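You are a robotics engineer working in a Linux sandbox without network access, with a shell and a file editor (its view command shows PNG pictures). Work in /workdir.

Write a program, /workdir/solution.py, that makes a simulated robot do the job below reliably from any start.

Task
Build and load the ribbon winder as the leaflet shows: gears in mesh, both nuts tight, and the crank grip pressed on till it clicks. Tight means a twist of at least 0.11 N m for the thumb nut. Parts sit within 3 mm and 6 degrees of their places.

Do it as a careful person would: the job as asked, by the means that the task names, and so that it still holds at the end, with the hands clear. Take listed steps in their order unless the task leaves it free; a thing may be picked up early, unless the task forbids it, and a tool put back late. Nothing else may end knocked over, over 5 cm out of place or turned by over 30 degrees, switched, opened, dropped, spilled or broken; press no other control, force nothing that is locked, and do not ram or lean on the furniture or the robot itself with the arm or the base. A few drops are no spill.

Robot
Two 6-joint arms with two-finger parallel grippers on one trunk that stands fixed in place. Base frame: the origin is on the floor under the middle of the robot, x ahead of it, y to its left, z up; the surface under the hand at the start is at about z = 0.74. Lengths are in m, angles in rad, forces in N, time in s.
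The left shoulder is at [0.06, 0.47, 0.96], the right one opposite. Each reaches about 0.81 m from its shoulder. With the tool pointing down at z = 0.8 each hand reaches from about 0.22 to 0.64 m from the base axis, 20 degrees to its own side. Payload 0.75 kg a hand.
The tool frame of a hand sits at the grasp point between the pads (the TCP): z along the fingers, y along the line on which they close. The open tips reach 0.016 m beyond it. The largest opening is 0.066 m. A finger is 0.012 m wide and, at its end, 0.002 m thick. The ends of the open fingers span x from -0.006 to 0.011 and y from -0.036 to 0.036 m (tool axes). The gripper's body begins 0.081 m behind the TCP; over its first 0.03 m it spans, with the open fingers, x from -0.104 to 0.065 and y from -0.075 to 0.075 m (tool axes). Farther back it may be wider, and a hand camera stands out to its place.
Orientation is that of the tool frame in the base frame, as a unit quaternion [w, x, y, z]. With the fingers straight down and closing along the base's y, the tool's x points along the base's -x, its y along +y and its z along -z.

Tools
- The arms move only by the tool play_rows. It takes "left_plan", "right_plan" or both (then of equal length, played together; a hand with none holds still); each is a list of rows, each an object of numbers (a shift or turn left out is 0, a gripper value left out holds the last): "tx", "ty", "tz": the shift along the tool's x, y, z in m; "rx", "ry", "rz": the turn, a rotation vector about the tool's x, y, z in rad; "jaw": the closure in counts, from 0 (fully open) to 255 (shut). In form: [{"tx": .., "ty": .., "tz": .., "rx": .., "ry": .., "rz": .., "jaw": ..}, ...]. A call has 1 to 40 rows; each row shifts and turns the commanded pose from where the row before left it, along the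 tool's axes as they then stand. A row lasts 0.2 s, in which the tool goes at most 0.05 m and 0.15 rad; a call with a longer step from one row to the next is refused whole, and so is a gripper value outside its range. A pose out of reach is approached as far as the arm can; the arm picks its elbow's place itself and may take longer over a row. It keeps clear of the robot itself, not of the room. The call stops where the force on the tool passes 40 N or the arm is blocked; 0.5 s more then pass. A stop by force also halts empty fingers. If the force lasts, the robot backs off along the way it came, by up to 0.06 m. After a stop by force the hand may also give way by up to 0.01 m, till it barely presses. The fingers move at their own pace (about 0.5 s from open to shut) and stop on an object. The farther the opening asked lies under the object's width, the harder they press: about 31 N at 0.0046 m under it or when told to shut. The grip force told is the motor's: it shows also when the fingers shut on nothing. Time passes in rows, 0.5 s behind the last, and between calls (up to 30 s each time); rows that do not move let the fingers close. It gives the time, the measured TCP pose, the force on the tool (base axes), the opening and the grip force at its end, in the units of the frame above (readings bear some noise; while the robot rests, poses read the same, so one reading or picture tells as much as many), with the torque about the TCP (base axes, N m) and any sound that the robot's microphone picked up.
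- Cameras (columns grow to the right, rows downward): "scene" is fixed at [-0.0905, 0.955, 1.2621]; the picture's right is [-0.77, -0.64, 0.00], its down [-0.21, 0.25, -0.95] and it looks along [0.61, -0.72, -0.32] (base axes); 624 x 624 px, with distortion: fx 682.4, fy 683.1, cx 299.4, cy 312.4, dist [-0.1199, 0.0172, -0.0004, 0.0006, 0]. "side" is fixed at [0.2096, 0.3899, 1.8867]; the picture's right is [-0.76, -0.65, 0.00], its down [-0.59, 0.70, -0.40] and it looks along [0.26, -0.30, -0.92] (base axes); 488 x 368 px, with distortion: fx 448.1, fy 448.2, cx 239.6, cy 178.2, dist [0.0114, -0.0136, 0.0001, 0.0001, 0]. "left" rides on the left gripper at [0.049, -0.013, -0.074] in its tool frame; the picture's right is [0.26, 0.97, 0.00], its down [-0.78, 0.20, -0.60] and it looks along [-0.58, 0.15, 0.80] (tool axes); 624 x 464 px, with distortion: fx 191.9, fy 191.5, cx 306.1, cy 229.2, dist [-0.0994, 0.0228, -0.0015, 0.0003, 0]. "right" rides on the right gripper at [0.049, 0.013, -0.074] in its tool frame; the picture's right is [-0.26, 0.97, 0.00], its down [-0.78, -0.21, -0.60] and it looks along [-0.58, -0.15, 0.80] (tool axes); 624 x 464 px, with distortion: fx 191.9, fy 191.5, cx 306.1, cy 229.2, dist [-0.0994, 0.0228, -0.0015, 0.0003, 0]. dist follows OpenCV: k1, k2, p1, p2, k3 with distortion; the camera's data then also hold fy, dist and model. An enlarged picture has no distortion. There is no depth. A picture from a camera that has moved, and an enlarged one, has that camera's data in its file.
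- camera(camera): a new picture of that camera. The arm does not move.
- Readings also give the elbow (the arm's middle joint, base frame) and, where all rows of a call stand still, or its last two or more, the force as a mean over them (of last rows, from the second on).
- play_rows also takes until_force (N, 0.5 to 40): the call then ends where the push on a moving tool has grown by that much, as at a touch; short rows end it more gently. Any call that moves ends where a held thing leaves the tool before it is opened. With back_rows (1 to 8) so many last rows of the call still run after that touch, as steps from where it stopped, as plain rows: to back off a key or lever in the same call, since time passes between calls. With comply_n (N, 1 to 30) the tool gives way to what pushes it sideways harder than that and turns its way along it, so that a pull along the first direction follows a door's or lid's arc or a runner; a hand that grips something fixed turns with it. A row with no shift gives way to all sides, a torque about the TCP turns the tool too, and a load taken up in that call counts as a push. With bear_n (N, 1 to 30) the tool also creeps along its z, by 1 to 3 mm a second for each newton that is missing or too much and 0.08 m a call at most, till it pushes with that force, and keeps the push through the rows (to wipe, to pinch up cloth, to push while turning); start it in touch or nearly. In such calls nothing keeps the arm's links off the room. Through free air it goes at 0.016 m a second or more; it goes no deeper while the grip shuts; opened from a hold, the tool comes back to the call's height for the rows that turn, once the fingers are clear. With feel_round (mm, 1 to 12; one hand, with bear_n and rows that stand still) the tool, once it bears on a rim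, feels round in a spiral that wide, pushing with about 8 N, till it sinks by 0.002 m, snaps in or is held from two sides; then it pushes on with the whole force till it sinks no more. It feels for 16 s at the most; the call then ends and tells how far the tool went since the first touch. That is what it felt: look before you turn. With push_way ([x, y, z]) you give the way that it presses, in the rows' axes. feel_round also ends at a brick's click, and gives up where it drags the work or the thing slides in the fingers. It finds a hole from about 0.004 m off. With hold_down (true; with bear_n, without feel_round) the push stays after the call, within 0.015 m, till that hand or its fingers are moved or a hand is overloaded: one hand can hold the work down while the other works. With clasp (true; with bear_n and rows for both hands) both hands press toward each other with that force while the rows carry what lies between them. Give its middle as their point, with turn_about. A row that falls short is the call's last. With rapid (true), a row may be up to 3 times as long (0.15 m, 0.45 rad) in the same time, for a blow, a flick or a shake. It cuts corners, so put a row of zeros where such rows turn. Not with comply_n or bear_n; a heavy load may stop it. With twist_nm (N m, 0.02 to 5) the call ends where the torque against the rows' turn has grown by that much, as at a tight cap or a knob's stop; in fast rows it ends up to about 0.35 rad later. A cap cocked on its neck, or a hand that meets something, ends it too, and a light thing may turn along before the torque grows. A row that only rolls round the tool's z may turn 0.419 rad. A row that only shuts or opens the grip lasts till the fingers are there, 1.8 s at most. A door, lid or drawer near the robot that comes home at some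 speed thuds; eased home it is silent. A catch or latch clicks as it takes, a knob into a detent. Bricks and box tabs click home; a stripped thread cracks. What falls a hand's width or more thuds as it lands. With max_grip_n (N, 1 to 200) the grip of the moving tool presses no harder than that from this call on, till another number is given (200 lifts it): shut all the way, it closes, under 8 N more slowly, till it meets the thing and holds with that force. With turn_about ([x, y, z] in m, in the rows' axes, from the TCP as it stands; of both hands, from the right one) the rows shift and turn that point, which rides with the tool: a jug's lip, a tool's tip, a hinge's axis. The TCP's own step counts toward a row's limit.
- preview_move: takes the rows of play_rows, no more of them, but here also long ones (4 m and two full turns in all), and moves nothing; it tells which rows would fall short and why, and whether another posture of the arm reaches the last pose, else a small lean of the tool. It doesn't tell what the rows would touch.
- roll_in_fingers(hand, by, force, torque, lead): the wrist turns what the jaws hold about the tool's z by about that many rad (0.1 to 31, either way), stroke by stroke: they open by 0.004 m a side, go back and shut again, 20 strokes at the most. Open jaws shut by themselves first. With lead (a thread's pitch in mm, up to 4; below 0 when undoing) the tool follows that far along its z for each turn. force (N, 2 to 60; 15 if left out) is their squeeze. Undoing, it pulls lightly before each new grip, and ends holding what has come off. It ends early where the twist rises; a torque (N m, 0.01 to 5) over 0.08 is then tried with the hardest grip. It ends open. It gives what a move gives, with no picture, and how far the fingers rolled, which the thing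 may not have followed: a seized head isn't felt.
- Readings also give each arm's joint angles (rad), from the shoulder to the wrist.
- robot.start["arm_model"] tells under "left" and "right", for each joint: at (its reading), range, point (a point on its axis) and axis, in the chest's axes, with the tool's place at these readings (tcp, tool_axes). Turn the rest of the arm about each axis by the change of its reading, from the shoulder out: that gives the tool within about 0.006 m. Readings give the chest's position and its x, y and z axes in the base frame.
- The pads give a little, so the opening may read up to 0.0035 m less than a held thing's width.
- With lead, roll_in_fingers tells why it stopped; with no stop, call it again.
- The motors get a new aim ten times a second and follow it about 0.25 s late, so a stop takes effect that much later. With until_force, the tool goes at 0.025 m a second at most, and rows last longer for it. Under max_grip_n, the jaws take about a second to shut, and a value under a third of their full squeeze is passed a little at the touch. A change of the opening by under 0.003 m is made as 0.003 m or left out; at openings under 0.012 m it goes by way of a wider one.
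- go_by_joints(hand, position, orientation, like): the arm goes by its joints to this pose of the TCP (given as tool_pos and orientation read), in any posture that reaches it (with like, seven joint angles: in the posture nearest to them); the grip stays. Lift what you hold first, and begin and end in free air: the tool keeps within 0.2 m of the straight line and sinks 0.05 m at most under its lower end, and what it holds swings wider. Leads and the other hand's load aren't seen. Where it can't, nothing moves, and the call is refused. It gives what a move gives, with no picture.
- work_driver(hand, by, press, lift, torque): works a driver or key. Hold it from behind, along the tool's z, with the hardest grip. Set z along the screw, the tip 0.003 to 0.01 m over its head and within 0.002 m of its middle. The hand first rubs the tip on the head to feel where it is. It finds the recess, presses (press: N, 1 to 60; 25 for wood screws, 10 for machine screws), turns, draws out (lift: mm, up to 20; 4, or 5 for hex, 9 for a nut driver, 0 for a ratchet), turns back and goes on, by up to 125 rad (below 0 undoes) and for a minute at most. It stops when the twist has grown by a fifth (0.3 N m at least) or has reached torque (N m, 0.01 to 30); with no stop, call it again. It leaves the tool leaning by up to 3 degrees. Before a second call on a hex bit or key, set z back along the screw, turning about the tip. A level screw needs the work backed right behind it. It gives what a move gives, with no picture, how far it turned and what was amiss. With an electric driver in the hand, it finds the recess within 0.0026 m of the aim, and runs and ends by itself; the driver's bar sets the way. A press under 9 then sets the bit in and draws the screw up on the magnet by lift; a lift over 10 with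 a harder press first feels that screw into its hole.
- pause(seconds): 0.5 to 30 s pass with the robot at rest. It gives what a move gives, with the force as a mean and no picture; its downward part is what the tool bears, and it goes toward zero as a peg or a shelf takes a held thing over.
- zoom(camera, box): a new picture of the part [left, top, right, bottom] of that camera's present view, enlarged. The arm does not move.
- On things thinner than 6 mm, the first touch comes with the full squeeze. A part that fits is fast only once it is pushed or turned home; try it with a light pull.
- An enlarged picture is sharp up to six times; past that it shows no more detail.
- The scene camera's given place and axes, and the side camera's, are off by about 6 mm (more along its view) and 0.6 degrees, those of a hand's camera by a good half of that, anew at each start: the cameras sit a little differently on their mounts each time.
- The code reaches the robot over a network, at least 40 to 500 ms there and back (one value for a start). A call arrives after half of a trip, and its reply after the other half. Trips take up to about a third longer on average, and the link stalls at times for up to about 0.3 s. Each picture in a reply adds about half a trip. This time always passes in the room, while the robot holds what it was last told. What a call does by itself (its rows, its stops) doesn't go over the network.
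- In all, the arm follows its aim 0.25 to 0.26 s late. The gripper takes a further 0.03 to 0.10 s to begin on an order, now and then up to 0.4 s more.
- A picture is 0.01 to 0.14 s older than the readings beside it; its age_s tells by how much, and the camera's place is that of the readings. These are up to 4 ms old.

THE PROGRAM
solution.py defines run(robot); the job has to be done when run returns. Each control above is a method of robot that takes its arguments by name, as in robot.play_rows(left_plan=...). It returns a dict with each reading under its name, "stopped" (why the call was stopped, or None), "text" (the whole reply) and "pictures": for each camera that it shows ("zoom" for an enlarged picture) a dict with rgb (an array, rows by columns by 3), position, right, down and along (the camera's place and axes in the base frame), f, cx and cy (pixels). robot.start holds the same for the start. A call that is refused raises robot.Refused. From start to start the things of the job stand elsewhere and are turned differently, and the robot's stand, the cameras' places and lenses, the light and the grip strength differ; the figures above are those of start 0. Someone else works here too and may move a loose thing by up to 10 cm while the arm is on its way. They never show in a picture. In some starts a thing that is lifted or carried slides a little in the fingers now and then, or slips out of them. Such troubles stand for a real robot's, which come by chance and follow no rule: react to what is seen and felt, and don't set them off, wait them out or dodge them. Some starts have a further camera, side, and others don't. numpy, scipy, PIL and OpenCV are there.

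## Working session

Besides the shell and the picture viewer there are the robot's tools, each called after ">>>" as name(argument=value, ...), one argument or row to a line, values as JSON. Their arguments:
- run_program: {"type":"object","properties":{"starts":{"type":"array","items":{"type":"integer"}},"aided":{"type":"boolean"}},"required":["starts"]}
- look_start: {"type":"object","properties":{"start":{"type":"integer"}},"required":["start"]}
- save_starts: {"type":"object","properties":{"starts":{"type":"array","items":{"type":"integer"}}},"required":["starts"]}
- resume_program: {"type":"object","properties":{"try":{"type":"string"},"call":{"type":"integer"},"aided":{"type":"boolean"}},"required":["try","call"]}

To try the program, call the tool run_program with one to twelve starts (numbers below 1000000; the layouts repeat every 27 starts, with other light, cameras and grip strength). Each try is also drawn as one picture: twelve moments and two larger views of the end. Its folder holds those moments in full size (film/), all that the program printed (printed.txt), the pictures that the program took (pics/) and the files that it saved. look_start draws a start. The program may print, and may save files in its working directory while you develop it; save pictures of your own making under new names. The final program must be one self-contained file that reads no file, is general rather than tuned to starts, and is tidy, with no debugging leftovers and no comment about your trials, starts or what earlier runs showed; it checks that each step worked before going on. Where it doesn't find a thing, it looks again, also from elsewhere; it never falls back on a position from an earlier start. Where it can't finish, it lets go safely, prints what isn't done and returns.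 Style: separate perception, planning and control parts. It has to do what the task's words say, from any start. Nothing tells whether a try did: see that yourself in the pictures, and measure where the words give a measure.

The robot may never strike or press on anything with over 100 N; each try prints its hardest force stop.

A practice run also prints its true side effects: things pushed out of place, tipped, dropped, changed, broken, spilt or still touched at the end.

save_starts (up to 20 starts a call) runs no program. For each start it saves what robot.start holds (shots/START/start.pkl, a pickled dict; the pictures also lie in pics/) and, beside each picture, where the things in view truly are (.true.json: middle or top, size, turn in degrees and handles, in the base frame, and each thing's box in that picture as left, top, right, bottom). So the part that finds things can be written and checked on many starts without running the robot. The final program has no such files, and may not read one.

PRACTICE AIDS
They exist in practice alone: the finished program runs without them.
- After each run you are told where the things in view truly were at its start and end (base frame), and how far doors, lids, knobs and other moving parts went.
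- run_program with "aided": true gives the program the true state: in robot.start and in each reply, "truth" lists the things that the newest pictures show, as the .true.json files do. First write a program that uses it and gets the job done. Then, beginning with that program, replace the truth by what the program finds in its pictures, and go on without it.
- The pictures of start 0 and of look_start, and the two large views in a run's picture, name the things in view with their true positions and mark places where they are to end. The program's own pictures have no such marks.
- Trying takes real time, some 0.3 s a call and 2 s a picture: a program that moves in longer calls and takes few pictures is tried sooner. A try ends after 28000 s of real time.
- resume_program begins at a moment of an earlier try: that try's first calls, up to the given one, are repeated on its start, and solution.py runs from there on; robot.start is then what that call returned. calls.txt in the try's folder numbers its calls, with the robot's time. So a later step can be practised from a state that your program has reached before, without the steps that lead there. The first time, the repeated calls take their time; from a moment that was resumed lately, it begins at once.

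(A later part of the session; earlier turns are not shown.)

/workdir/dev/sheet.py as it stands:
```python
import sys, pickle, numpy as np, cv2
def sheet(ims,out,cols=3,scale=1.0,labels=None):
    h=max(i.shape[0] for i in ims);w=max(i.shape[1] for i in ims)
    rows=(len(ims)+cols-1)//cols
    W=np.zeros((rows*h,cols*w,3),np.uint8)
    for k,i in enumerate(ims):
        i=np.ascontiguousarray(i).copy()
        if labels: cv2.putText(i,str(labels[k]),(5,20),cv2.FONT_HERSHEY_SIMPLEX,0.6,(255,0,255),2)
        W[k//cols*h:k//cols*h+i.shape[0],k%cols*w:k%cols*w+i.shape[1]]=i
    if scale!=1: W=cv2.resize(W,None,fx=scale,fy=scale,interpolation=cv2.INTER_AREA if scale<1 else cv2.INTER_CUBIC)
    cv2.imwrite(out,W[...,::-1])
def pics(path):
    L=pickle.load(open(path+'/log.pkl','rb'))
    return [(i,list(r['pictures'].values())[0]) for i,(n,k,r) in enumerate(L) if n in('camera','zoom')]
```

```bash
cd /workdir; cat src/50_plan.py src/60_control.py
```

```text
# ======================================================================================
# Planning
# ======================================================================================

MARGINS = (0.012, 0.006, 0.003, 0.0015)
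OPENING = 0.016
RELEASE = 0.008
UPRIGHT_REACH = 0.565


def hand_pose(point, yaw, tilt=0.0):
    """The tool with its fingertips about the point, tilted outward along the heading."""
    axes = rz(yaw) @ ry(np.pi - tilt)
    return frame(axes, np.asarray(point) - axes @ PINCH)


def between(start, end, share):
    return twisted(start, twist_between(start, end) * share)


@functools.cache
def gripper_skin(millimetres):
    """Points all over the gripper at that opening, in the tool frame."""
    fingers = [hull.skin(step) for hull, step in zip(finger_hulls(millimetres * MM), (1.5 * MM, 4 * MM) * 2)]
    return np.vstack(fingers + [hull.skin(5 * MM) for hull in BODY_HULLS]).astype(np.float32)


class Room:
    """Tells how near a pose brings the gripper, coming from above, to what a relief holds."""

    def __init__(self, relief, margins=MARGINS):
        self.relief, self.top = relief, relief.heights.max()
        self.grown = {margin: cv2.dilate(relief.heights, disc(margin, MAP_STEP)) for margin in margins}

    def clearance(self, pose, gap, load=np.zeros((0, 3)), headroom=1.2 * MM):
        points = apply(pose, np.vstack([gripper_skin(round(min(gap, FULL_GAP) / MM)), load]))
        points = points[points[:, 2] < self.top + headroom]
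        cells = self.relief.cells(points)
        return next((margin for margin, heights in self.grown.items()
                     if (points[:, 2] > heights[cells] + headroom).all()), 0)


def strain(model, pose, lift=0.07):
    """How awkward the arm's posture is at the pose and above it; infinite where it can't get there."""
    worst = 0
    for height in (0, lift):
        q = model.inverse(raised(pose, height))
        if q is None or (abs(q - JOINT_RANGE.mean(1)) > np.ptp(JOINT_RANGE, axis=1) / 2 - 0.08).any() or q[4] < 0.15:
            return np.inf
        worst = max(worst, 8 * max(0, 0.95 - q[2]) ** 2 + 0.15 * q[5] ** 2 + 0.5 * q[3] ** 2 + 4 * max(0, 0.5 - q[4]))
    return worst


def pose_cost(model, room, pose, gap, own=None):
    """The cost of having the open gripper at the pose: posture, tilt and nearness to things."""
    tilt = np.arccos(np.clip(-pose[2, 2], -1, 1))
    if tilt > 56 * DEG or abs(pose[2, 1]) > 0.5:
        return np.inf
    cost = strain(model, pose) + tilt ** 2 + 8 * pose[2, 1] ** 2
    if cost == np.inf or own and not (own.clearance(pose, gap) and own.clearance(pose, gap - OPENING + RELEASE)):
        return np.inf
    clearance = room.clearance(pose, gap)
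    return cost + 0.005 / clearance if clearance else np.inf


@dataclass
class Move:
    """How one arm takes a part and puts it somewhere."""
    cost: float
    side: str
    width: float
    take: np.ndarray       # the tool's poses
    put: np.ndarray
    goal: np.ndarray       # the part's pose when it is put


def grasps(part, coaxial):
    """Ways to pinch a part, each as the tool's pose in the part's frame and the width pinched."""
    width, height = np.array(part.pinch) * MM
    if coaxial:
        return [(hand_pose((-PINCH[0], 0, height - 1.5 * MM), 0), width)]
    tilts = range(0, 51, 10) if lean_of(part.pose) < 10 * DEG else range(-140, 141, 10)
    ways = [(hand_pose(height * UP, 0, tilt * DEG) @ shift(0, 0, 1.5 * MM), width) for tilt in tilts]
    if part.shape is GRIP:
        across = frame(rot((np.pi / 2, 0, 0)), part.middle)
        ways += [(across @ hand_pose((0, 0, 0), yaw), 2 * part.middle[2]) for yaw in (0, np.pi)]
    return ways


def plan_move(scene, models, part, goals, coaxial=False):
    """The cheapest way to bring a part to one of the goals, each a pose with a cost of its own."""
    room, alone = Room(scene.relief([part])), Relief(0)
    alone.add_points(apply(part.pose, part.shape.skin))
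    own = Room(alone, MARGINS[-1:])
    spins = [frame(rz(angle)) for angle in np.arange(-180, 180, 12) * DEG]
    moves = []
    for model, (grasp, width) in itertools.product(models, grasps(part, coaxial)):
        gap = width + OPENING
        takes = [part.pose @ spin @ grasp for spin in spins]
        costs = [pose_cost(model, room, take, gap, own) for take in takes]
        if goals and min(costs) < min((move.cost for move in moves), default=np.inf):
            cost, goal = min(((extra + pose_cost(model, room, goal @ spin @ grasp, gap), goal @ spin)
                              for goal, extra in goals for spin in spins), key=lambda put: put[0])
            moves.append(Move(min(costs) + cost, model.side, width, takes[np.argmin(costs)], goal @ grasp, goal))
    return min((move for move in moves if move.cost < np.inf), key=lambda move: move.cost, default=None)


def aligned(tool, held, goal):
    """The tool's pose, changed as little as can be, that puts the held part's origin and axis at the goal's."""
    axes = tool[:3, :3] @ held[:3, :3]
    return frame(turn_onto(axes[:, 2], goal[:3, 2]) @ axes, goal[:3, 3]) @ inv(held)


def plan_look(scene, models, point):
    """An arm and a pose of its tool from which its camera sees the point well."""
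    room = Room(scene.relief())
    options = [(model, hand_pose(point + height * UP, bearing(point - model.shoulder), tilt * DEG) @ shift(0, 0, -back))
               for model in models for height in (0.03, 0.06) for tilt in (0, 15, 30, 45) for back in (0.01, 0.05)]
    costs = [pose_cost(model, room, pose, FULL_GAP) + 20 * norm(pose[:3, 3] - point) for model, pose in options]
    if min(costs) == np.inf:
        raise Trouble("a thing lies out of reach")
    model, pose = options[np.argmin(costs)]
    return model.side, pose


def staging_spots(scene, models, part, keep_out):
    """A few free, flat places, each with a cost for how unhandy it is for the right arm."""
    ground, patch = scene.ground(), disc(0.045, MAP_STEP)
    rough = cv2.dilate(scene.relief([part]).heights, patch) - cv2.erode(ground.heights, patch)
    spots = ground_grid(0, 0.015, ((0.26, 0.6), (-0.5, 0.45))).reshape(-1, 3)
    spots[:, 2] = ground.under(spots)
    spots = spots[(rough[ground.cells(spots)] < MM) & scene.holds(spots) & ~plate_covers(scene.base, spots, 0.05)]
    spots = spots[~keep_out(spots, 0.05)]
    away = norm((spots - models[0].shoulder)[:, :2])
    costs = 8 * abs(away - 0.47) + 30 * np.maximum(away - 0.53, 0) + 2 * norm((spots - scene.base[:3, 3])[:, :2])
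    chosen = []
    for index in np.argsort(costs):
        if all(norm(spots[index] - other) > 0.1 for other, _ in chosen):
            chosen.append((spots[index], costs[index]))
    return chosen


def lying_goals(scene, models, part, spot):
    """Ways to lay the crank grip at the spot, each with the cost of then taking it so that it can be stood up."""
    room, goals = Room(scene.relief([part])), []
    for yaw in np.arange(0, 360, 30) * DEG:
        goal = frame(rz(yaw) @ ry(89 * DEG), spot + 7 * MM * UP) @ shift(*-part.middle)
        takes = [goal @ hand_pose(part.pinch[1] * MM * UP, spin, tilt * DEG) for spin in (0, np.pi) for tilt in (-40, 50)]
        goals.append((goal, min(pose_cost(model, room, take, 0.03) for model in models for take in takes)))
    return [goal for goal in goals if goal[1] < np.inf]


def plan_staging(scene, models, part, keep_out):
    """A move that stands the part upright near the robot or, failing that, lays the crank grip out for it."""
    spots = staging_spots(scene, models, part, keep_out)
    for some in (spots[:3], spots[3:]):
        move = plan_move(scene, models, part, [(shift(*spot), cost) for spot, cost in some])
        if move is None and part.shape is GRIP:
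            move = plan_move(scene, models, part, [(goal, cost + then) for spot, cost in some[:3]
                                                   for goal, then in lying_goals(scene, models, part, spot)])
        if move:
            return move
    return None


def plate_covers(pose, points, margin):
    local = apply(inv(pose), points)[..., :2]
    return norm(np.maximum(abs(local) - np.array(PLATE_SIZE[:2]) * MM / 2, 0)) < margin


def base_in_reach(models, base, slack=0.0):
    """Whether the right hand reaches both studs from straight above, and the left its posts at a slant."""
    posts = apply(base, np.array([[x, 0, 0] for x in (CRANK_X, SPINDLE_X, SUPPLY_X)]) * MM)
    right, left = (norm((posts - model.shoulder)[:, :2]) for model in models)
    return right[:2].max() < UPRIGHT_REACH - 0.01 + slack and left[1:].max() < 0.68 + slack


def plan_drag(scene, models):
    """Poses of the base along the way to where the hands reach its posts, clear of the boards."""
    rims = np.vstack([apply(board, BOARD.points) for board in scene.boards])
    corners = np.array(rectangle(*PLATE_SIZE)) * MM
    start, ways = scene.base, []
    for x, y in ground_grid(0, 0.01, ((0.27, 0.46), (-0.16, 0.08))).reshape(-1, 3)[:, :2]:
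        end = frame(start[:3, :3], (x, y, start[2, 3]))
        if base_in_reach(models, end) and apply(end, corners)[:, 0].min() > NEAR_EDGE + 0.02:
            for bend in (0, 0.5, 1):
                knee = frame(start[:3, :3], start[:3, 3] + (bend * (x - start[0, 3]), 0, 0))
                way = [between(a, b, share) for a, b in ((start, knee), (knee, end)) for share in (0.25, 0.5, 0.75, 1)]
                tight = sum(plate_covers(pose, rims, margin).any() / margin
                            for pose in way[1:] if pose[0, 3] < start[0, 3] - 0.01 for margin in (0.002, 0.012, 0.03))
                ways.append((norm(end[:3, 3] - start[:3, 3]) + 0.01 * bend + 0.0003 * tight, way))
    if not ways:
        raise Trouble("there is no place for the base within reach")
    return min(ways, key=lambda way: way[0])[1]


def plan_towing_grasp(scene, models):
    """The arm and the tool's pose for pulling the base by its tall shaft, as low as can be."""
    room = Room(scene.relief())
    shaft = apply(scene.base, (SPINDLE_X * MM, 0, 0))
    options = []
    for model, height, turn, tilt in itertools.product(models, (36, 44, 52, 62), range(-30, 31, 10), range(0, 51, 5)):
        heading = bearing(shaft - model.shoulder) + turn * DEG
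        pose = hand_pose(shaft + height * MM * UP, heading, tilt * DEG) @ shift(0, 0, 8 * MM)
        options.append((pose_cost(model, room, pose, 0.024) + height / 15 + (turn / 30) ** 2, model.side, pose))
    cost, side, pose = min(options, key=lambda option: option[0])
    if cost == np.inf:
        raise Trouble("the base is out of reach")
    return side, pose


def towing_pose(model, grasp, start, base):
    """The tool's pose, from its grasp of the base at the start, when the base has come to a new pose."""
    shaft = (SPINDLE_X * MM, 0, 0)
    turn = bearing(apply(base, shaft) - model.shoulder) - bearing(apply(start, shaft) - model.shoulder)
    return shift(*apply(base, shaft)[:2], 0) @ frame(rz(turn)) @ shift(*-apply(start, shaft)[:2], 0) @ grasp


def eased(count):
    """Shares of a way for so many rows at full speed, with a gentle start and end."""
    steps = np.r_[0.4, np.ones(max(0, count - 1)), 0.5, 0.2] if count > 1 else np.array([0.7, 0.3])
    return np.cumsum(steps) / steps.sum()


def joints_for(model, pose):
    q = model.inverse(pose)
    if q is None:
        raise Trouble(f"the {model.side} arm cannot reach that far")
    return q


def joints_toward(model, pose):
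    """Joint angles for the pose or, where the arm would be all but stretched, for one nearer the shoulder."""
    wrist = pose[:3, 3] - HAND * pose[:3, 2] - model.shoulder
    excess = norm(wrist[:2]) - np.sqrt(0.6035 ** 2 - wrist[2] ** 2)
    return joints_for(model, shift(*(-max(0, excess) * unit(wrist[:2])), 0) @ pose)


def straight_path(model, start, end, step):
    """Joint angles, row by row, that take the tool straight from one pose to another."""
    whole = twist_between(start, end)
    count = int(max(norm(whole[3:]) / step, norm(whole[:3]) / (5 * step))) + 1
    return [joints_toward(model, between(start, end, share)) for share in eased(count)]


def swing_path(model, start, end):
    """Joint angles, row by row, that turn evenly while the fingertips change their height evenly."""
    first, last = joints_toward(model, start), joints_toward(model, end)
    heights = apply(start, PINCH)[2], apply(end, PINCH)[2]
    rough = [model.forward(q) for q in np.linspace(first, last, 9)]
    lengths = sum(norm(twist_between(a, b).reshape(2, 3)) for a, b in itertools.pairwise(rough))
    path = []
    for share in eased(int(max(lengths / [0.12, 0.035])) + 1):
        q = first + (last - first) * share
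        passed = model.forward(q)
        level = joints_toward(model, raised(passed, np.interp(share, (0, 1), heights) - apply(passed, PINCH)[2]))
        path.append(q if abs(level - q).max() > 0.5 else level)
    return path


def plan_travel(model, room, start, end, gap, load=np.zeros((0, 3))):
    """A path up from one pose, across as low as is safe, and down to another."""
    tips = apply(start, PINCH)[2], apply(end, PINCH)[2]
    for level in min(tips) + np.arange(0, 0.2, 0.015):
        up, over = (raised(pose, max(0, level - tip)) for pose, tip in zip((start, end), tips))
        across = swing_path(model, up, over)
        poses = [model.forward(q) for a, b in itertools.pairwise(across) for q in (a, (a + b) / 2)]
        if all(room.clearance(pose, gap, load, 0.012) == MARGINS[0] for pose in poses):
            return ((straight_path(model, start, up, 0.015) if level > tips[0] else []) + across
                    + (straight_path(model, over, end, 0.015) if level > tips[1] else []))
    raise Trouble("there is no free way for the arm")

# ======================================================================================
# Control
# ======================================================================================

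ROW_SHIFT, ROW_TURN = 0.048, 0.145
LEAD_LIMIT = np.array([0.2, 0.2, 0.2, 0.07, 0.07, 0.04])
JOINT_DRAG = np.array([0.003, 0.02, 0.005, 0.004, 0.005, 0.005])


class Link:
    """The robot, with its newest readings."""

    def __init__(self, robot):
        self.robot, self.reply = robot, robot.start

    def call(self, name, **arguments):
        try:
            reply = getattr(self.robot, name)(**arguments)
        except self.robot.Refused as refusal:
            raise Trouble(f"{name} was refused: {refusal}") from None
        if "time_s" in reply:
            self.reply = reply
        return reply


class Arm:
    """Moves one arm to true poses.

    Each joint trails its command by a sag and, against its motion, by a drag. Both are added to the
    command, and both are learnt from where the joint comes to rest.
    """

    def __init__(self, link, side):
        self.link, self.side = link, side
        self.model = ArmModel(side, link.reply)
        self.lens = link.reply["pictures"][side]
        self.command = self.model.read_pose(link.reply)
        self.lag = np.c_[np.zeros(6), JOINT_DRAG]
        self.doubt = np.array([np.diag([drag, 0.3 * drag]) ** 2 for drag in JOINT_DRAG])

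    @property
    def pose(self):
        return self.model.true_pose(self.link.reply)

    @property
    def joints(self):
        return self.model.inverse(self.model.read_pose(self.link.reply)) + self.model.offsets

    @property
    def gap(self):
        return self.link.reply[self.side + "_finger_gap"]

    @property
    def force(self):
        return np.array(self.link.reply[self.side + "_wrist_force"])

    @property
    def twist(self):
        """The torque against a roll in the tightening sense."""
        return -np.array(self.link.reply[self.side + "_ft_torque"]) @ self.pose[:3, 2]

    def send(self, rows, **options):
        """Plays the rows; gives the reason if they were stopped."""
        for first in range(0, len(rows), 40):
            stopped = self.link.call("play_rows", **{self.side + "_plan": rows[first:first + 40]}, **options)["stopped"]
            if stopped:
                self.resync()
                return stopped
        return None

    def play(self, commands):
        """Sends commanded poses as rows; gives the reason if they were stopped."""
        rows = []
        for target in commands:
            start, whole = self.command, twist_between(self.command, target)
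            count = int(max(norm(whole[:3]) / ROW_TURN, norm(whole[3:]) / ROW_SHIFT)) + 1
            for share in np.arange(1, count + 1) / count:
                pose = between(start, target, share)
                step = inv(self.command) @ pose
                values = np.r_[step[:3, 3], rotvec(step[:3, :3])].tolist()
                rows.append(dict(zip(("tx", "ty", "tz", "rx", "ry", "rz"), values)))
                self.command = pose
        return self.send(rows)

    def resync(self):
        """Takes up the command anew after the robot has changed it by itself."""
        self.command = self.model.read_pose(self.link.reply)
        self.doubt[:, 0, 0] += JOINT_DRAG ** 2

    def follow(self, path, free=True):
        """Follows true joint angles. In free air the arm learns from where it ends."""
        start = self.joints
        steps = np.diff(np.vstack([start, *path]), axis=0)
        way, commands = np.zeros(6), []
        for q, step in zip(path, steps):
            way = np.where(abs(step) > 5e-5, np.sign(step), way)
            commands.append(q - self.model.offsets + self.lag[:, 0] + self.lag[:, 1] * way)
        commands += [commands[-1], commands[-1] - self.lag[:, 1] * way]
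        stopped = self.play([self.model.forward(q) for q in commands])
        if stopped:
            raise Trouble(f"the {self.side} arm was {stopped}")
        if free:
            self.learn(start, path[-1], way)

    def learn(self, start, aim, way):
        travel = norm(aim[:3] - start[:3]) + 0.3 * norm(aim[3:] - start[3:])
        for joint, (miss, moved) in enumerate(zip(aim - self.joints, self.joints - start)):
            drag, doubt = JOINT_DRAG[joint], self.doubt[joint]
            doubt += np.diag([0.05 + travel, 0.02 + 0.2 * travel]) ** 2 * drag ** 2 / 4
            if abs(moved) > 0.001 or abs(miss) > 0.001:
                row = np.array([1, way[joint]])
                gain = doubt @ row / (row @ doubt @ row + 0.002 ** 2)
                self.lag[joint] += gain * miss
                self.lag[joint, 1] = np.clip(self.lag[joint, 1], 0.3 * drag, 2 * drag)
                doubt -= np.outer(gain, row @ doubt)

    def line(self, pose, step=0.015, free=True):
        """Goes straight to the pose, so far in each row."""
        self.follow(straight_path(self.model, self.pose, pose, step), free)

    def swing(self, pose):
        self.follow(swing_path(self.model, self.pose, pose))

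    def settle(self, pose, point=PINCH, within=0.7 * MM, tries=4):
        """Corrects till the point of the tool stands where the pose has it, most closely sideways."""
        for _ in range(tries):
            miss = apply(pose, point) - apply(self.pose, point)
            if norm(miss * [1, 1, 0.3]) < within:
                return
            self.line(pose, 0.005)

    def lower(self, pose, give):
        """Goes down to the pose, aiming up to so much deeper where it lags; gives how far above it it ends."""
        extra = 0
        while True:
            self.line(raised(pose, -extra), 0.004, free=False)
            left = (apply(self.pose, PINCH) - apply(pose, PINCH))[2]
            if left < 0.8 * MM or extra >= give:
                return left
            extra = min(give, extra + max(left, 2 * MM))

    def haul(self, way):
        """Pulls what the fingers hold along the poses, aiming further ahead the more the tool lags."""
        poses = [between(a, b, share) for a, b in itertools.pairwise([self.pose, *way]) for share in np.linspace(0, 1, 20)]
        places, lead = np.array([pose[:2, 3] for pose in poses]), np.zeros(6)
        lengths = np.r_[0, np.cumsum(norm(np.diff(places, axis=0)))]
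        for _ in range(40):
            done = lengths[norm(places - self.pose[:2, 3]).argmin()]
            if done > lengths[-1] - 0.005:
                break
            aim = poses[np.searchsorted(lengths, min(done + 0.02, lengths[-1]))]
            command = twisted(self.model.forward(joints_toward(self.model, aim) - self.model.offsets + self.lag[:, 0]), lead)
            stopped = self.play([between(self.command, command, share) for share in (0.25, 0.5, 0.75, 1)])
            lead = np.clip(lead + 0.5 * twist_between(self.pose, aim), -LEAD_LIMIT, LEAD_LIMIT)
            if stopped or self.gap < 2 * MM:
                break
        self.line(self.pose, free=False)

    def feel(self):
        """Bears lightly on a rim and feels round for the hole."""
        if not self.send([{}] * 2, bear_n=1.5, feel_round=5, push_way=(-UP @ self.pose[:3, :3]).tolist()):
            self.resync()

    def wiggle(self, pose, point, turn):
        """Aims at the pose while circling round it and turning to and fro about an upright line through the point."""
        q = joints_toward(self.model, pose)
        aim = self.model.forward(q - self.model.offsets + self.lag[:, 0] + self.lag[:, 1] * np.sign(q - self.joints))
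        self.play([shift(*(point + 3.5 * MM * way)) @ frame(rz(turn * way[1])) @ shift(*-point) @ aim
                   for way in circle(12)] + [aim])
        self.line(pose, free=False)

    def roll(self, angle, step=0.41, **options):
        """Rolls the tool about its own axis; gives the reason if it was stopped."""
        count = int(abs(angle) / step) + 1
        self.command = self.command @ frame(rz(angle))
        return self.send([{"rz": float(angle / count)}] * count, **options)

    def jaws(self, gap, squeeze=FULL_SQUEEZE):
        """Opens the fingers to the gap; at zero they shut on what is between them."""
        self.send([{"jaw": round(255 * (1 - float(np.clip(gap / FULL_GAP, 0, 1))))}], max_grip_n=squeeze)

    def look(self):
        return View(self.link.call("camera", camera=self.side)["pictures"][self.side], self.model, self.link.reply)

    def zoom(self, box):
        reply = self.link.call("zoom", camera=self.side, box=[int(side) for side in box])
        return View(reply["pictures"]["zoom"], self.model, self.link.reply)

    def zoom_on(self, points):
        """An enlarged picture that takes in all the points."""
        whole = View(self.lens, self.model, self.link.reply)
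        pixels = np.clip(whole.project(points), 0, whole.size)
        half = np.clip(np.ptp(pixels, axis=0) / whole.size, 1 / 6, 1).max() * whole.size / 2
        middle = np.clip((pixels.min(0) + pixels.max(0)) / 2, half, whole.size - half)
        return self.zoom(np.r_[middle - half, middle + half])
```

```bash
cd /workdir; cat src/70_job.py
```

```text
# ======================================================================================
# The job
# ======================================================================================

SURVEY = [((0.42, 0.33, 0.98), 0, 25), ((0.52, 0.38, 0.95), 0, 25), ((0.50, 0.38, 0.96), 85, 10),
          ((0.50, 0.17, 0.96), -60, 5), ((0.45, 0.10, 0.95), 10, 25), ((0.36, 0.12, 0.96), 55, 10)]
FINGER_BOX = (180, 140, 440, 333)
STROKE = 2.6
LEAD = 0.8 * MM
THREAD_START = 5 * MM
TIGHT, FIRM = 0.18, 0.25


def nowhere(points, margin):
    return np.zeros(len(points), bool)


@dataclass
class Load:
    """A part in a hand's fingers."""
    arm: Arm
    part: Part
    width: float
    held: np.ndarray       # the part's pose in the tool's frame

    @property
    def pose(self):
        return self.arm.pose @ self.held


class Job:
    """Takes the leaflet's steps in order, and checks each."""

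    def __init__(self, robot):
        self.link = Link(robot)
        self.arms = {side: Arm(self.link, side) for side in SIDES}
        self.models = [arm.model for arm in self.arms.values()]
        self.scene = self.load = None

    # ---- getting about ----

    def travel(self, arm, pose):
        part, points = None, np.zeros((0, 3))
        if self.load and self.load.arm is arm:
            part, points = self.load.part, apply(self.load.held, self.load.part.shape.skin[::3])
        arm.follow(plan_travel(arm.model, Room(self.scene.relief([part])), arm.pose, pose, arm.gap, points))

    def park(self, arm):
        rest = hand_pose((0.3, SIDES[arm.side] * 0.45, 1.0), 0)
        if norm(rest[:3, 3] - arm.pose[:3, 3]) > 0.03:
            self.travel(arm, rest) if self.scene else arm.swing(rest)

    def use(self, side):
        """The arm of that side, once the other is out of its way."""
        self.park(next(arm for arm in self.arms.values() if arm.side != side))
        return self.arms[side]

    # ---- looking ----

    def tour(self, arm):
        """Pictures of the arm's half of the table."""
        views, sign = [], SIDES[arm.side]
        for (x, y, z), yaw, tilt in SURVEY:
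            arm.swing(hand_pose((x, sign * y, z), -sign * yaw * DEG, tilt * DEG))
            views.append(arm.look())
        return views

    def survey(self):
        finger_views, views = [], []
        for side, sign in SIDES.items():
            arm = self.use(side)
            arm.swing(hand_pose((0.27, sign * 0.2, 0.9), 0, -0.2))
            finger_views.append(arm.zoom(FINGER_BOX))
            if not calibrate_mount(finger_views[-1]):
                raise Trouble(f"the {side} camera does not see its fingers")
            own = self.tour(arm)
            balance_white(arm.model, own)
            views += own
        *boards, plate = calibrate_arms(self.models, finger_views, views)
        self.scene = read_scene(views, boards, plate)

    def search(self, part):
        """Looks for a part that is not where it was, first round there and then all over the table."""
        views = []
        near = sorted(SIDES, key=lambda side: norm(self.arms[side].pose[:3, 3] - self.scene.base[:3, 3]))
        part.pose = None
        for side in near:
            arm = self.use(side)
            arm.line(raised(arm.pose, max(0, self.scene.table + 0.16 - apply(arm.pose, PINCH)[2])))
            views += [arm.look()] + self.tour(arm)
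            part.pose = find_part(views, self.scene, part)
            if part.pose is not None:
                return
        raise Trouble(f"the {part.name} is nowhere to be seen")

    def inspect(self, part, side, pose):
        """Looks closely at a part from the pose; False if it had to be searched for."""
        arm = self.use(side)
        arm.jaws(FULL_GAP)
        self.travel(arm, pose)
        found = examine([arm.zoom_on(part.centre + (part.radius + 0.012) * BALL)], self.scene, part)
        if found is None:
            self.search(part)
            return False
        part.pose = found
        return True

    def measure_base(self):
        """Measures the base from above, and looks further round if it isn't there."""
        side, pose = plan_look(self.scene, self.models, self.scene.base[:3, 3] + 0.09 * UP)
        arm = self.use(side)
        self.travel(arm, pose)
        views = [arm.look()]
        pose, share = find_base(views, self.scene)
        if share < 0.5:
            pose, share = find_base(views + self.tour(arm), self.scene)
        note("base", round(share, 2), pose)
        if share < 0.4:
            raise Trouble("the base is nowhere to be seen")
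        self.scene.move_base(pose)

    # ---- handling ----

    def take(self, part, planner):
        """Picks the part up by the planner's move, after a close look; gives the move."""
        seen_from = None
        for _ in range(5):
            if part.pose is None:
                self.search(part)
            move = planner()
            if move and seen_from is not None and norm(twist_between(seen_from, raised(move.take, 0.03))[3:]) < 0.03:
                break
            if move is None and seen_from is not None:
                raise Trouble(f"the {part.name} lies where no hand can take it")
            side, pose = (move.side, raised(move.take, 0.03)) if move else plan_look(self.scene, self.models, part.centre)
            seen_from = pose if self.inspect(part, side, pose) else None
        else:
            raise Trouble(f"the {part.name} could not be made out")
        self.pinch(self.use(move.side), part, move)
        return move

    def pinch(self, arm, part, move):
        """Goes down on the part, grips it and lifts it."""
        arm.jaws(move.width + OPENING)
        over = apply(part.pose, part.shape.skin)[:, 2].max() - apply(move.take, PINCH)[2] + 0.004
        self.travel(arm, raised(move.take, max(over, 0.008)))
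        arm.settle(raised(move.take, max(over, 0.008)), within=MM)
        arm.line(raised(move.take, 2 * MM), 0.004)
        arm.settle(move.take, within=MM, tries=2)
        note("take", part.name, twist_between(arm.pose, move.take))
        if arm.lower(move.take, 0.004) > 0.003:
            raise Trouble(f"the fingers did not get down to the {part.name}")
        arm.jaws(0, part.squeeze)
        note("gap", arm.gap)
        if not -0.006 < arm.gap - move.width < 0.003:
            raise Trouble(f"the {part.name} was missed")
        held = inv(arm.pose) @ part.pose
        held[1, 3] -= apply(held, part.pinch[1] * MM * UP)[1] * (move.width < 0.045 or part.shape is not GRIP)
        self.load, part.mounted = Load(arm, part, move.width, held), False
        arm.line(raised(arm.pose, 0.02), 0.008)

    def let_go(self):
        load, self.load = self.load, None
        load.part.pose = load.pose
        load.arm.jaws(load.width + OPENING)
        load.arm.line(raised(load.arm.pose, 0.03), 0.008)

    def sight(self, around=()):
        """Measures how the part sits in the fingers, in a picture that takes in some other points too."""
        load = self.load
        view = load.arm.zoom_on(np.vstack([apply(load.pose, load.part.shape.skin[::7] * 1.1), *around]))
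        load.held, share = fit_held(view, load.part, load.held)
        note("held", load.part.name, round(share, 2), load.pose)
        if share < 0.25:
            raise Trouble(f"the {load.part.name} is not seen in the fingers")
        load.part.pose = load.pose
        return view

    def set_down(self, put, goal):
        """Carries the load to a free place and lets it go there."""
        arm, part = self.load.arm, self.load.part
        self.travel(arm, raised(put, 0.015))
        self.sight()
        put = aligned(put, self.load.held, goal)
        arm.line(raised(put, 0.004), 0.006)
        arm.settle(raised(put, 0.004), within=MM)
        arm.lower(raised(put, -0.001), 0.004)
        self.let_go()
        part.pose = self.scene.ground().resting(part.shape, part.pose)

    def stage(self, part, keep_out=nowhere):
        """Sets a part down where it is handier."""
        move = self.take(part, lambda: plan_staging(self.scene, self.models, part, keep_out))
        self.set_down(move.put, move.goal)

    def bring_base(self):
        """Pulls the base to where the hands reach its posts, after clearing its way."""
        for _ in range(3):
            if base_in_reach(self.models, self.scene.base, 0.02):
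                return
            way = plan_drag(self.scene, self.models)

            def swept(points, margin):
                return np.any([plate_covers(pose, points, margin) for pose in way], 0)

            for part in self.scene.parts:
                if part.pose is not None and not part.mounted and swept(part.centre, part.radius + 0.015):
                    self.stage(part, swept)
            self.tow(way)
        raise Trouble("the base could not be brought within reach")

    def tow(self, way):
        side, grasp = plan_towing_grasp(self.scene, self.models)
        arm = self.use(side)
        arm.jaws(0.024)
        self.travel(arm, raised(grasp, 0.03))
        before = self.scene.base
        pose, share = fit_base([arm.look()], self.scene, before)
        note("base", round(share, 2), pose)
        self.scene.move_base(pose)
        grasp = shift(*(pose - before)[:3, 3]) @ grasp
        arm.line(grasp, 0.008)
        arm.settle(grasp, within=MM)
        arm.jaws(0)
        note("gap", arm.gap)
        start = arm.pose
        arm.haul([towing_pose(arm.model, start, pose, step) for step in way])
        towed = arm.pose @ inv(start) @ pose
        self.scene.move_base(frame(rz(yaw_of(towed)), (*towed[:2, 3], pose[2, 3])))
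        arm.jaws(0.024)
        arm.line(raised(arm.pose, 0.07), 0.01)
        self.measure_base()

    # ---- putting parts on their posts ----

    def fetch(self, part):
        """Brings the part over its post, by way of a handier place if need be."""
        def planner():
            return plan_move(self.scene, self.models, part, [(self.scene.seat(part), 0)], part.shape in (NUT, GRIP))

        for _ in range(3):
            if part.pose is None or planner():
                break
            self.stage(part)
        move = self.take(part, planner)
        self.travel(self.load.arm, raised(move.put, part.rise + 0.008))

    def height(self):
        """How high the load is over its seat."""
        return (inv(self.scene.seat(self.load.part)) @ self.load.pose)[2, 3]

    def aim(self):
        """Measures load and post in one picture and brings the load just over the post; gives the tool's pose at the seat."""
        arm, part = self.load.arm, self.load.part
        top = raised(self.scene.seat(part), part.rise)[:3, 3]
        view = self.sight([top + 0.03 * BALL, top - 0.03 * UP + 0.04 * BALL])
        pose, share = fit_base([view], self.scene, self.scene.base)
        note("base", round(share, 2), pose, twist_between(self.scene.base, pose))
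        self.scene.move_base(pose)
        seat = self.scene.seat(part)
        if part.shape is NUT:
            seated = shift(*(seat - self.load.pose)[:3, 3]) @ frame(turn_onto(arm.pose[:3, 2], -seat[:3, 2]) @ arm.pose[:3, :3], arm.pose[:3, 3])
            seated = shift(*(seat - seated @ self.load.held)[:3, 3]) @ seated
        else:
            seated = aligned(arm.pose, self.load.held, seat)
        arm.line(raised(seated, part.rise + 0.003), 0.004)
        arm.settle(raised(seated, part.rise + 0.003), self.load.held[:3, 3], 0.6 * MM)
        note("offer", (inv(seat) @ self.load.pose)[:3, 3] - part.rise * UP)
        return seated

    def back_off(self):
        """Lifts the load clear of its post."""
        arm = self.load.arm
        arm.line(raised(arm.pose, 0.003), 0.003, free=False)
        arm.line(raised(arm.pose, self.load.part.rise + 0.008 - self.height()), 0.004)

    def enter(self):
        """Starts the load on its post; gives the tool's pose at the seat."""
        arm, rise = self.load.arm, self.load.part.rise
        for _ in range(4):
            seated = self.aim()
            for depth in (0.003, 0.007):
                arm.line(raised(seated, rise - depth), 0.003, free=False)
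            note("entry", (self.height() - rise) / MM, arm.force)
            if self.height() > rise - 0.004:
                arm.feel()
                note("felt", (self.height() - rise) / MM, arm.force)
            if self.height() < rise - 0.004:
                return seated
            self.back_off()
        raise Trouble(f"the {self.load.part.name} does not go onto its post")

    def slide_home(self, seated):
        """Lowers the load along its post, wiggling it where it hangs or where teeth meet."""
        arm, stalls = self.load.arm, 0
        while self.height() > 1.5 * MM and stalls < 3:
            before = self.height()
            goal = raised(seated, max(before - 0.009, -0.002 - 0.002 * stalls))
            if stalls:
                arm.wiggle(goal, self.scene.seat(self.load.part)[:3, 3], 0.1 * stalls)
            else:
                arm.line(goal, 0.004, free=False)
            stalls = stalls + 1 if self.height() > before - 2 * MM else 0
            note("slide", (inv(self.scene.seat(self.load.part)) @ self.load.pose)[:3, 3], arm.force)

    def slip_on(self, part):
        self.fetch(part)
        self.slide_home(self.enter())
        arm = self.load.arm
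        self.let_go()
        self.check_seat(arm, part)

    def check_seat(self, arm, part):
        """Looks whether the part sits where it belongs."""
        seat = self.scene.seat(part)
        part.mounted = False
        view = arm.zoom_on(np.vstack([apply(seat, part.middle) + (part.radius + 0.02) * BALL,
                                      (*seat[:2, 3], self.scene.table) + 0.04 * BALL]))
        pose, share = fit_base([view], self.scene, self.scene.base)
        note("base", round(share, 2), pose, twist_between(self.scene.base, pose))
        self.scene.move_base(pose)
        pose, share = fit_on_post(view, self.scene, part)
        off = inv(self.scene.seat(part)) @ pose
        note("check", part.name, round(share, 2), pose, off)
        if share < 0.35:
            part.pose = None
            raise Trouble(f"the {part.name} is not on its post")
        part.pose = pose
        if off[2, 3] > 2.5 * MM:
            raise Trouble(f"the {part.name} sits too high")
        part.pose, part.mounted = self.scene.seat(part) @ frame(rz(yaw_of(off))), True

    # ---- the nuts ----

    def start_nut(self):
        """Sets the nut on its stud and turns it till it bears a light pull; gives the tool's pose at the seat."""
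        arm, rise = self.load.arm, self.load.part.rise
        for attempt in range(5):
            arm.roll(-STROKE - arm.joints[5])
            seated = self.aim()
            for depth in (0.003, 0.007, 0.010):
                arm.line(raised(seated, rise - depth), 0.003, free=False)
            note("entry", (self.height() - rise) / MM, arm.force)
            if attempt:
                arm.feel()
                note("felt", (self.height() - rise) / MM, arm.force)
            arm.roll(STROKE - arm.joints[5])
            rest = arm.pose
            arm.line(raised(rest, 0.007), 0.003, free=False)
            note("pull", twist_between(rest, arm.pose), arm.force)
            if (arm.pose - rest)[2, 3] < 0.002:
                arm.line(rest, 0.003, free=False)
                return seated
            self.back_off()
        raise Trouble(f"the {self.load.part.name} does not take the thread")

    def regrip(self, arm, part, height, roll):
        """Opens the fingers, winds the wrist back to the roll and takes the nut anew at that height over its seat."""
        arm.jaws(part.pinch[0] * MM + 0.01)
        arm.roll(roll - arm.joints[5])
        axes = turn_onto(arm.pose[:3, 2], -UP) @ arm.pose[:3, :3]
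        tips = apply(self.scene.seat(part), (height + part.pinch[1] * MM - 1.5 * MM) * UP)
        arm.line(frame(axes, tips + TIP * UP), 0.003)
        arm.jaws(0)
        if abs(arm.gap - part.pinch[0] * MM) > 0.003:
            raise Trouble(f"the fingers lost the {part.name}")

    def screw_on(self, part):
        self.fetch(part)
        self.start_nut()
        arm, height, self.load = self.load.arm, THREAD_START, None
        part.pose = raised(self.scene.seat(part), height)
        for _ in range(16):
            height = max(0, height - LEAD * STROKE / np.pi)
            self.regrip(arm, part, height, -STROKE)
            stopped = arm.roll(STROKE - arm.joints[5], twist_nm=0.12)
            note("stroke", arm.joints[5], arm.twist, arm.force, apply(inv(self.scene.seat(part)) @ arm.pose, TIP * UP))
            if stopped and self.wrench(arm, part, height):
                break
        else:
            raise Trouble(f"the {part.name} does not get tight")
        arm.jaws(part.pinch[0] * MM + OPENING)
        arm.line(raised(arm.pose, 0.03), 0.008)
        self.check_seat(arm, part)

    def wrench(self, arm, part, height):
        """Twists the nut slowly with the full grip; True if it resists as a tight one does."""
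        self.regrip(arm, part, height, -0.1)
        most = 0
        for _ in range(12):
            arm.roll(0.03, 0.015)
            most = max(most, arm.twist)
            if most > FIRM:
                break
        note("wrench", most, _)
        return most > TIGHT

    # ---- the crank grip ----

    def measure_pin(self):
        """Finds how the large gear is turned, from two sides."""
        gear, arm, views = self.scene.parts[0], self.use("right"), []
        arm.jaws(FULL_GAP)
        for turn in (-0.9, 0.9):
            self.travel(arm, hand_pose(gear.centre + 0.045 * UP, bearing(gear.centre - arm.model.shoulder) + turn))
            views.append(arm.zoom_on(gear.centre + 0.045 * BALL))
        self.scene.move_base(fit_base(views, self.scene, self.scene.base)[0])
        gear.pose = fit_pin(views, self.scene, gear)
        note("check", gear.name, gear.pose)
```

```bash
cd /workdir; cat runs/025_start1/notes.txt | cut -c1-220 | head -40; echo; sed -n '1,5p' runs/025_start1/calls.txt | cut -c1-200; wc -l runs/02[345]_start1/calls.txt; tail -5 runs/024_start1/notes.txt | cut -c1-200; tail -4 runs/024_start1/calls.txt | cut -c1-200; sed -n '354,362p' runs/025_start1/calls.txt | cut -c1-200
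```

```text
364 check large gear <331.4 -80.9 752.9 y18 l0.8>
364 - [(0.334, -0.082, 0.765, -79.0, 0)]
364 state pin
367 examine crank grip 0 <389.8 -264.3 746.4 y-141 l88.4>
384 examine crank grip 0.61 <398.7 -255.8 746.0 y-144 l85.8>
393 take crank grip (-0.2 0.1 -1.5|2.6 -11.9 0.9)
395 gap 0

1 3.7 s play_rows
2 6.2 s play_rows
3 6.3 s zoom
4 9.3 s play_rows
5 9.4 s camera
  146 runs/023_start1/calls.txt
  359 runs/024_start1/calls.txt
  395 runs/025_start1/calls.txt
  900 total
357 base 0.48 <371.5 -20.1 739.4 y-124 l0.6> (-0.0 0.1 -0.1|-1.0 -1.2 -0.5)
357 check crank nut 0.74 <331.2 -80.0 775.9 y-124 l0.4> <0.1 0.6 -1.7 y-0 l0.8>
357 state crank_nut
359 base 0.55 <371.6 -19.9 739.0 y-124 l0.9> (-0.3 -0.0 -0.1|0.1 0.2 -0.5)
359 check large gear 0.19 <330.4 -79.9 784.5 y-110 l1.4> <0.9 0.2 31.6 y14 l0.5>
356 693.9 s play_rows
357 694.1 s zoom
358 696.0 s play_rows
359 696.2 s zoom
354 691.2 s play_rows
355 692.3 s play_rows
356 694.6 s play_rows
357 694.8 s zoom
358 696.0 s play_rows
359 697.0 s play_rows
360 699.4 s play_rows
361 699.6 s zoom
362 700.9 s play_rows
```

```bash
cd /workdir; ls runs/025_start1 runs/025_start1/film | head -40; cat runs/025_start1/printed.txt | tail -20 | cut -c1-250; diff <(cut -d' ' -f1,2 runs/024_start1/calls.txt) <(cut -d' ' -f1,2 runs/025_start1/calls.txt) | head -12; cat dev/show.py; cat dev/load.py
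```

```text
runs/025_start1:
calls.txt
film
film.png
log.pkl
notes.txt
pics
printed.txt
solution.py
state_pin.pkl

runs/025_start1/film:
00_285s.png
01_320s.png
02_337s.png
03_376s.png
04_417s.png
05_464s.png
06_489s.png
07_543s.png
08_604s.png
09_674s.png
10_711s.png
11_776s.png
Traceback (most recent call last):
  File "solution.py", line 1968, in run
    try: f(Logger(robot))
         ~^^^^^^^^^^^^^^^
  File "solution.py", line 1978, in run
    job.fetch(P[7]);seated=job.aim();note(truth(job,P[7].name),truth(job,g.name),job.scene.seat(P[7]));L=job.load
    ~~~~~~~~~^^^^^^
  File "solution.py", line 1761, in fetch
    self.stage(part)
    ~~~~~~~~~~^^^^^^
  File "solution.py", line 1710, in stage
    move = self.take(part, lambda: plan_staging(self.scene, self.models, part, keep_out))
  File "solution.py", line 1656, in take
    self.pinch(self.use(move.side), part, move)
    ~~~~~~~~~~^^^^^^^^^^^^^^^^^^^^^^^^^^^^^^^^^
  File "solution.py", line 1673, in pinch
    raise Trouble(f"the {part.name} was missed")
<run_path>.Trouble: the crank grip was missed

164,258c164,258
< 164 329.3
< 165 331.3
< 166 333.2
< 167 335.3
< 168 337.4
< 169 339.5
< 170 342.1
< 171 344.2
< 172 346.3
< 173 348.4
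< 174 350.4
# show.py run [first_call last_call]: overlays of each fit on its picture
from load import *
def shots(path,lo=0,hi=9999,kinds=('examine','held','base','check')):
    M,V,poses,L=load_views(path);kit={p.name:p for p in make_kit()};ims=[];lab=[];calls=np.cumsum([l[0] not in('note','start') for l in L])+n0(L)
    for v in V:
        if not lo<=calls[v.i]<=hi: continue
        items=[];name=''
        for n,a,r in L[v.i+1:]:
            if n!='note': break
            if a[0] in kinds:
                T=[x for x in a if isinstance(x,np.ndarray) and x.shape==(4,4)]
                if T: items.append((shown_edges(v,BASE if a[0]=='base' else kit[a[1]].shape,T[0])[1],(255,0,255) if a[0]=='base' else (0,255,0)));name+=a[0]+' '
        if items or (lo>0 and v.kind=='zoom'): ims.append(draw(v,items));lab.append('%d %s'%(calls[v.i],name))
    return ims,lab
if __name__=='__main__':
    a=sys.argv;ims,lab=shots(a[1],*map(int,a[2:4]));n=len(ims);c=1 if n==1 else 2 if n<=4 else 3 if n<=9 else 4
    sheet(ims,'/tmp/a.png',c,float(a[4]) if len(a)>4 else min(1,2.3/c),lab)
import sys,glob,pickle,time; sys.path.insert(0,'/workdir/dev')
from sheet import sheet
def source(upto=99): return ''.join(open(f).read() for f in sorted(glob.glob('/workdir/src/*.py')) if int(f.split('/')[-1][:2])<=upto)
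open('/tmp/sol_dev.py','w').write(source()); sys.path.insert(0,'/tmp')
import sol_dev; sol_dev.note=lambda *a:None
from sol_dev import *
np.set_printoptions(suppress=True,linewidth=190,precision=2)
def load_survey(path):
    L=pickle.load(open(path+'/log.pkl','rb'));S=L[0][2];M={h:ArmModel(h,S) for h in SIDES};V=[];F={};th={};last=S
    for n,a,r in L:
        if r and 'time_s' in r: last=r
        if r and 'truth' in r: 
            c={}
            for t in r['truth']: c.setdefault(t['name'],[]).append(t)
            for k in c:
                if len(c[k])>=len(th.get(k,[])): th[k]=c[k]
        if n=='camera': V.append(View(r['pictures'][a['camera']],M[a['camera']],last))
        if n=='zoom' and a['camera'] not in F: F[a['camera']]=View(r['pictures']['zoom'],M[a['camera']],last)
    return M,V,F,th
def draw(v,items,scale=1,mask=False):
    im=np.clip(v.image,0,255).astype(np.uint8)
    if mask:
        g=np.dstack(np.meshgrid(np.arange(v.size[0]*1.),np.arange(v.size[1]*1.)));im[~v.clear(g,5),2]+=70
    im=cv2.resize(im,None,fx=scale,fy=scale,interpolation=cv2.INTER_CUBIC)
    for px,col in items:
        for u in px: cv2.circle(im,tuple(np.round(((u+.5)*scale-.5)*8).astype(int).tolist()),6,col,-1,cv2.LINE_AA,3)
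    return im
def calib(p):
    M,V,F,th=load_survey(p);ok=[calibrate_mount(F[h]) for h in M]
    for v in V: v.update()
    for h in M: balance_white(M[h],[v for v in V if v.model is M[h]])
    return M,V,F,th,calibrate_arms(list(M.values()),list(F.values()),V),ok
def plot(series,w=760,h=160):
    im=np.full((h,w,3),255,np.uint8);lo=min(np.min(s) for s in series)-1;hi=max(np.max(s) for s in series)+1
    for g in np.arange(np.ceil(lo/10)*10,hi,10): y=int((hi-g)/(hi-lo)*h);cv2.line(im,(0,y),(w,y),(220,220,220));cv2.putText(im,'%d'%g,(0,y),0,.35,(0,0,0))
    for s,c in zip(series,((0,0,255),(255,0,0),(0,160,0))):
        P=np.c_[np.linspace(20,w-5,len(s)),(hi-np.array(s))/(hi-lo)*h].astype(np.int32);cv2.polylines(im,[P],False,c,1,cv2.LINE_AA)
        for p in P: cv2.circle(im,tuple(p.tolist()),2,c,-1)
    return im
def load_views(path):
    "all views of a run with the logged calibration; each has .tag (last note) and .i"
    L=[l for l in pickle.load(open(path+'/log.pkl','rb')) if l[0]!='note' or isinstance(l[1][0],str)];S=L[0][2];M={h:ArmModel(h,S) for h in SIDES};last=S;V=[];tag=None;poses=None
    for n,a,r in L:
        if n=='note' and a[0]=='cal':
            poses=a[2]
            for h in M: M[h].errors,M[h].tint=a[1][h]
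    for i,(n,a,r) in enumerate(L):
        if n=='note': tag=a
        elif 'time_s' in r: last=r
        if n in('camera','zoom') and a['camera'] in M:
            v=View(list(r['pictures'].values())[0],M[a['camera']],last);v.tag=tag;v.i=i;v.kind=n;V.append(v)
    return M,V,poses,L
def n0(L): return next((a[1] for n,a,r in L if n=='note' and a[0]=='n0'),0)
```

View /workdir/runs/025_start1/film.png

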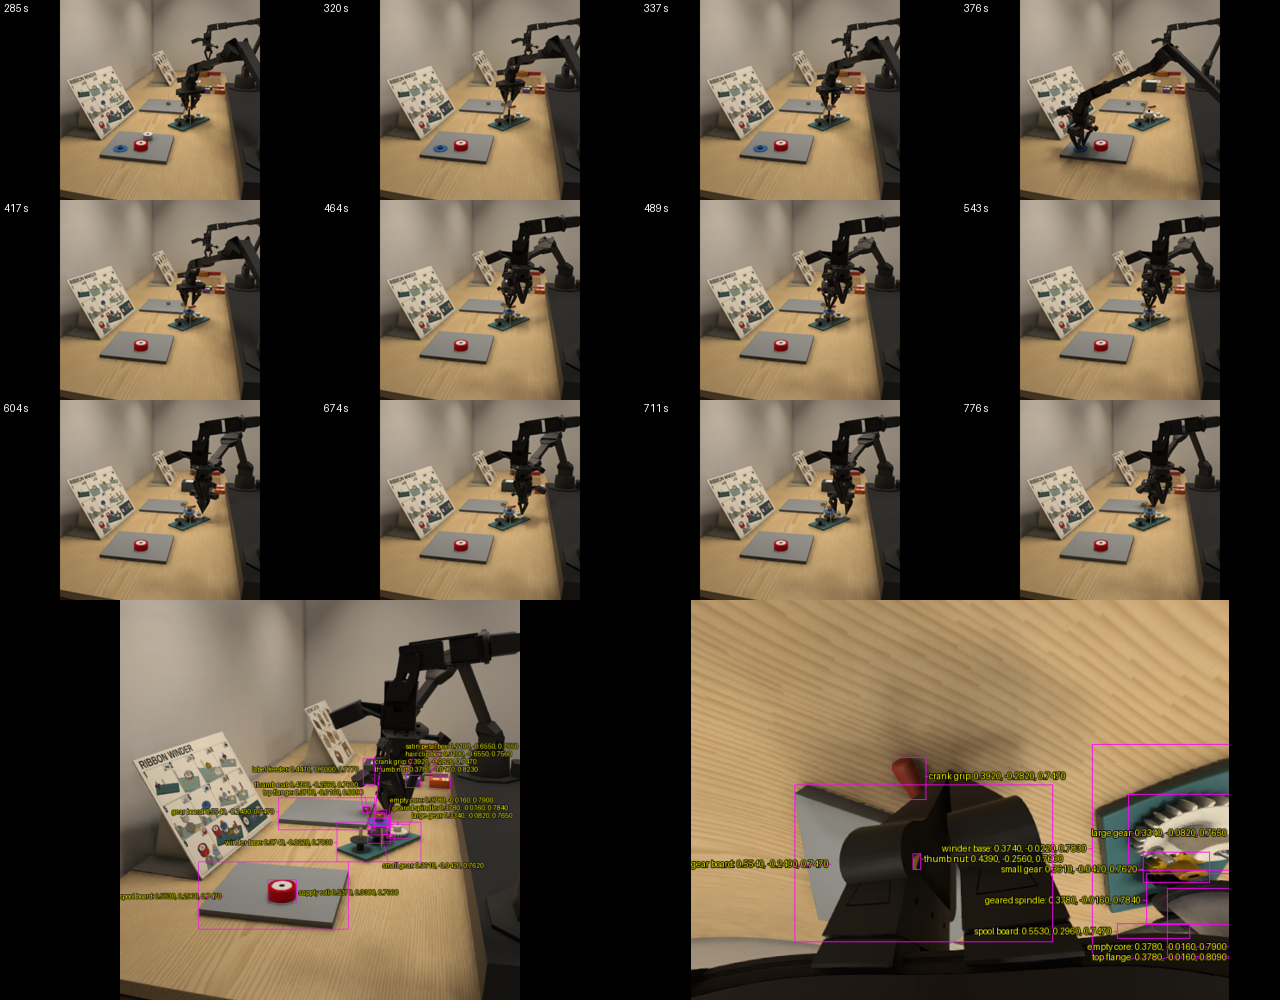

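```bash
cd /workdir; python dev/show.py runs/025_start1 358 400; grep -n "" runs/024_start1/notes.txt | sed -n '1,12p' | cut -c1-180; paste <(sed -n '160,166p' runs/024_start1/calls.txt) <(sed -n '160,166p' runs/025_start1/calls.txt)
```

```text
1:146 examine empty core 0.52 <529.6 239.8 753.7 y0 l0.4>
2:154 take empty core (0.0 0.2 0.1|-0.6 -0.2 -1.5)
3:156 gap 0.0359
4:159 held empty core 0.28 <382.1 -12.6 835.9 y-28 l1.2>
5:159 base 0.57 <373.5 -17.1 740.7 y-124 l0.3> (0.3 0.3 0.0|-0.6 -0.1 -0.2)
6:164 offer [-0.6 -0.5 3.5]
7:166 entry -5.323 [-1.1 0.6 0.2]
8:167 slide [-0.1 0.1 36.2] [0.2 -0.4 0.4]
9:168 slide [0.5 2.5 33.8] [0.1 1.0 2.4]
10:169 slide [0.8 0.9 30.9] [-3.2 3.8 0.9]
11:170 slide [0.9 1.4 25.9] [-1.8 -0.1 1.0]
12:171 slide [0.7 1.0 20.1] [-4.2 3.7 -2.0]
160 322.9 s play_rows	160 322.9 s play_rows
161 324.6 s play_rows	161 324.6 s play_rows
162 326.1 s play_rows	162 326.1 s play_rows
163 327.6 s play_rows	163 327.6 s play_rows
164 329.3 s play_rows	164 329.1 s play_rows
165 331.3 s play_rows	165 331.1 s play_rows
166 333.2 s play_rows	166 333.0 s play_rows
```

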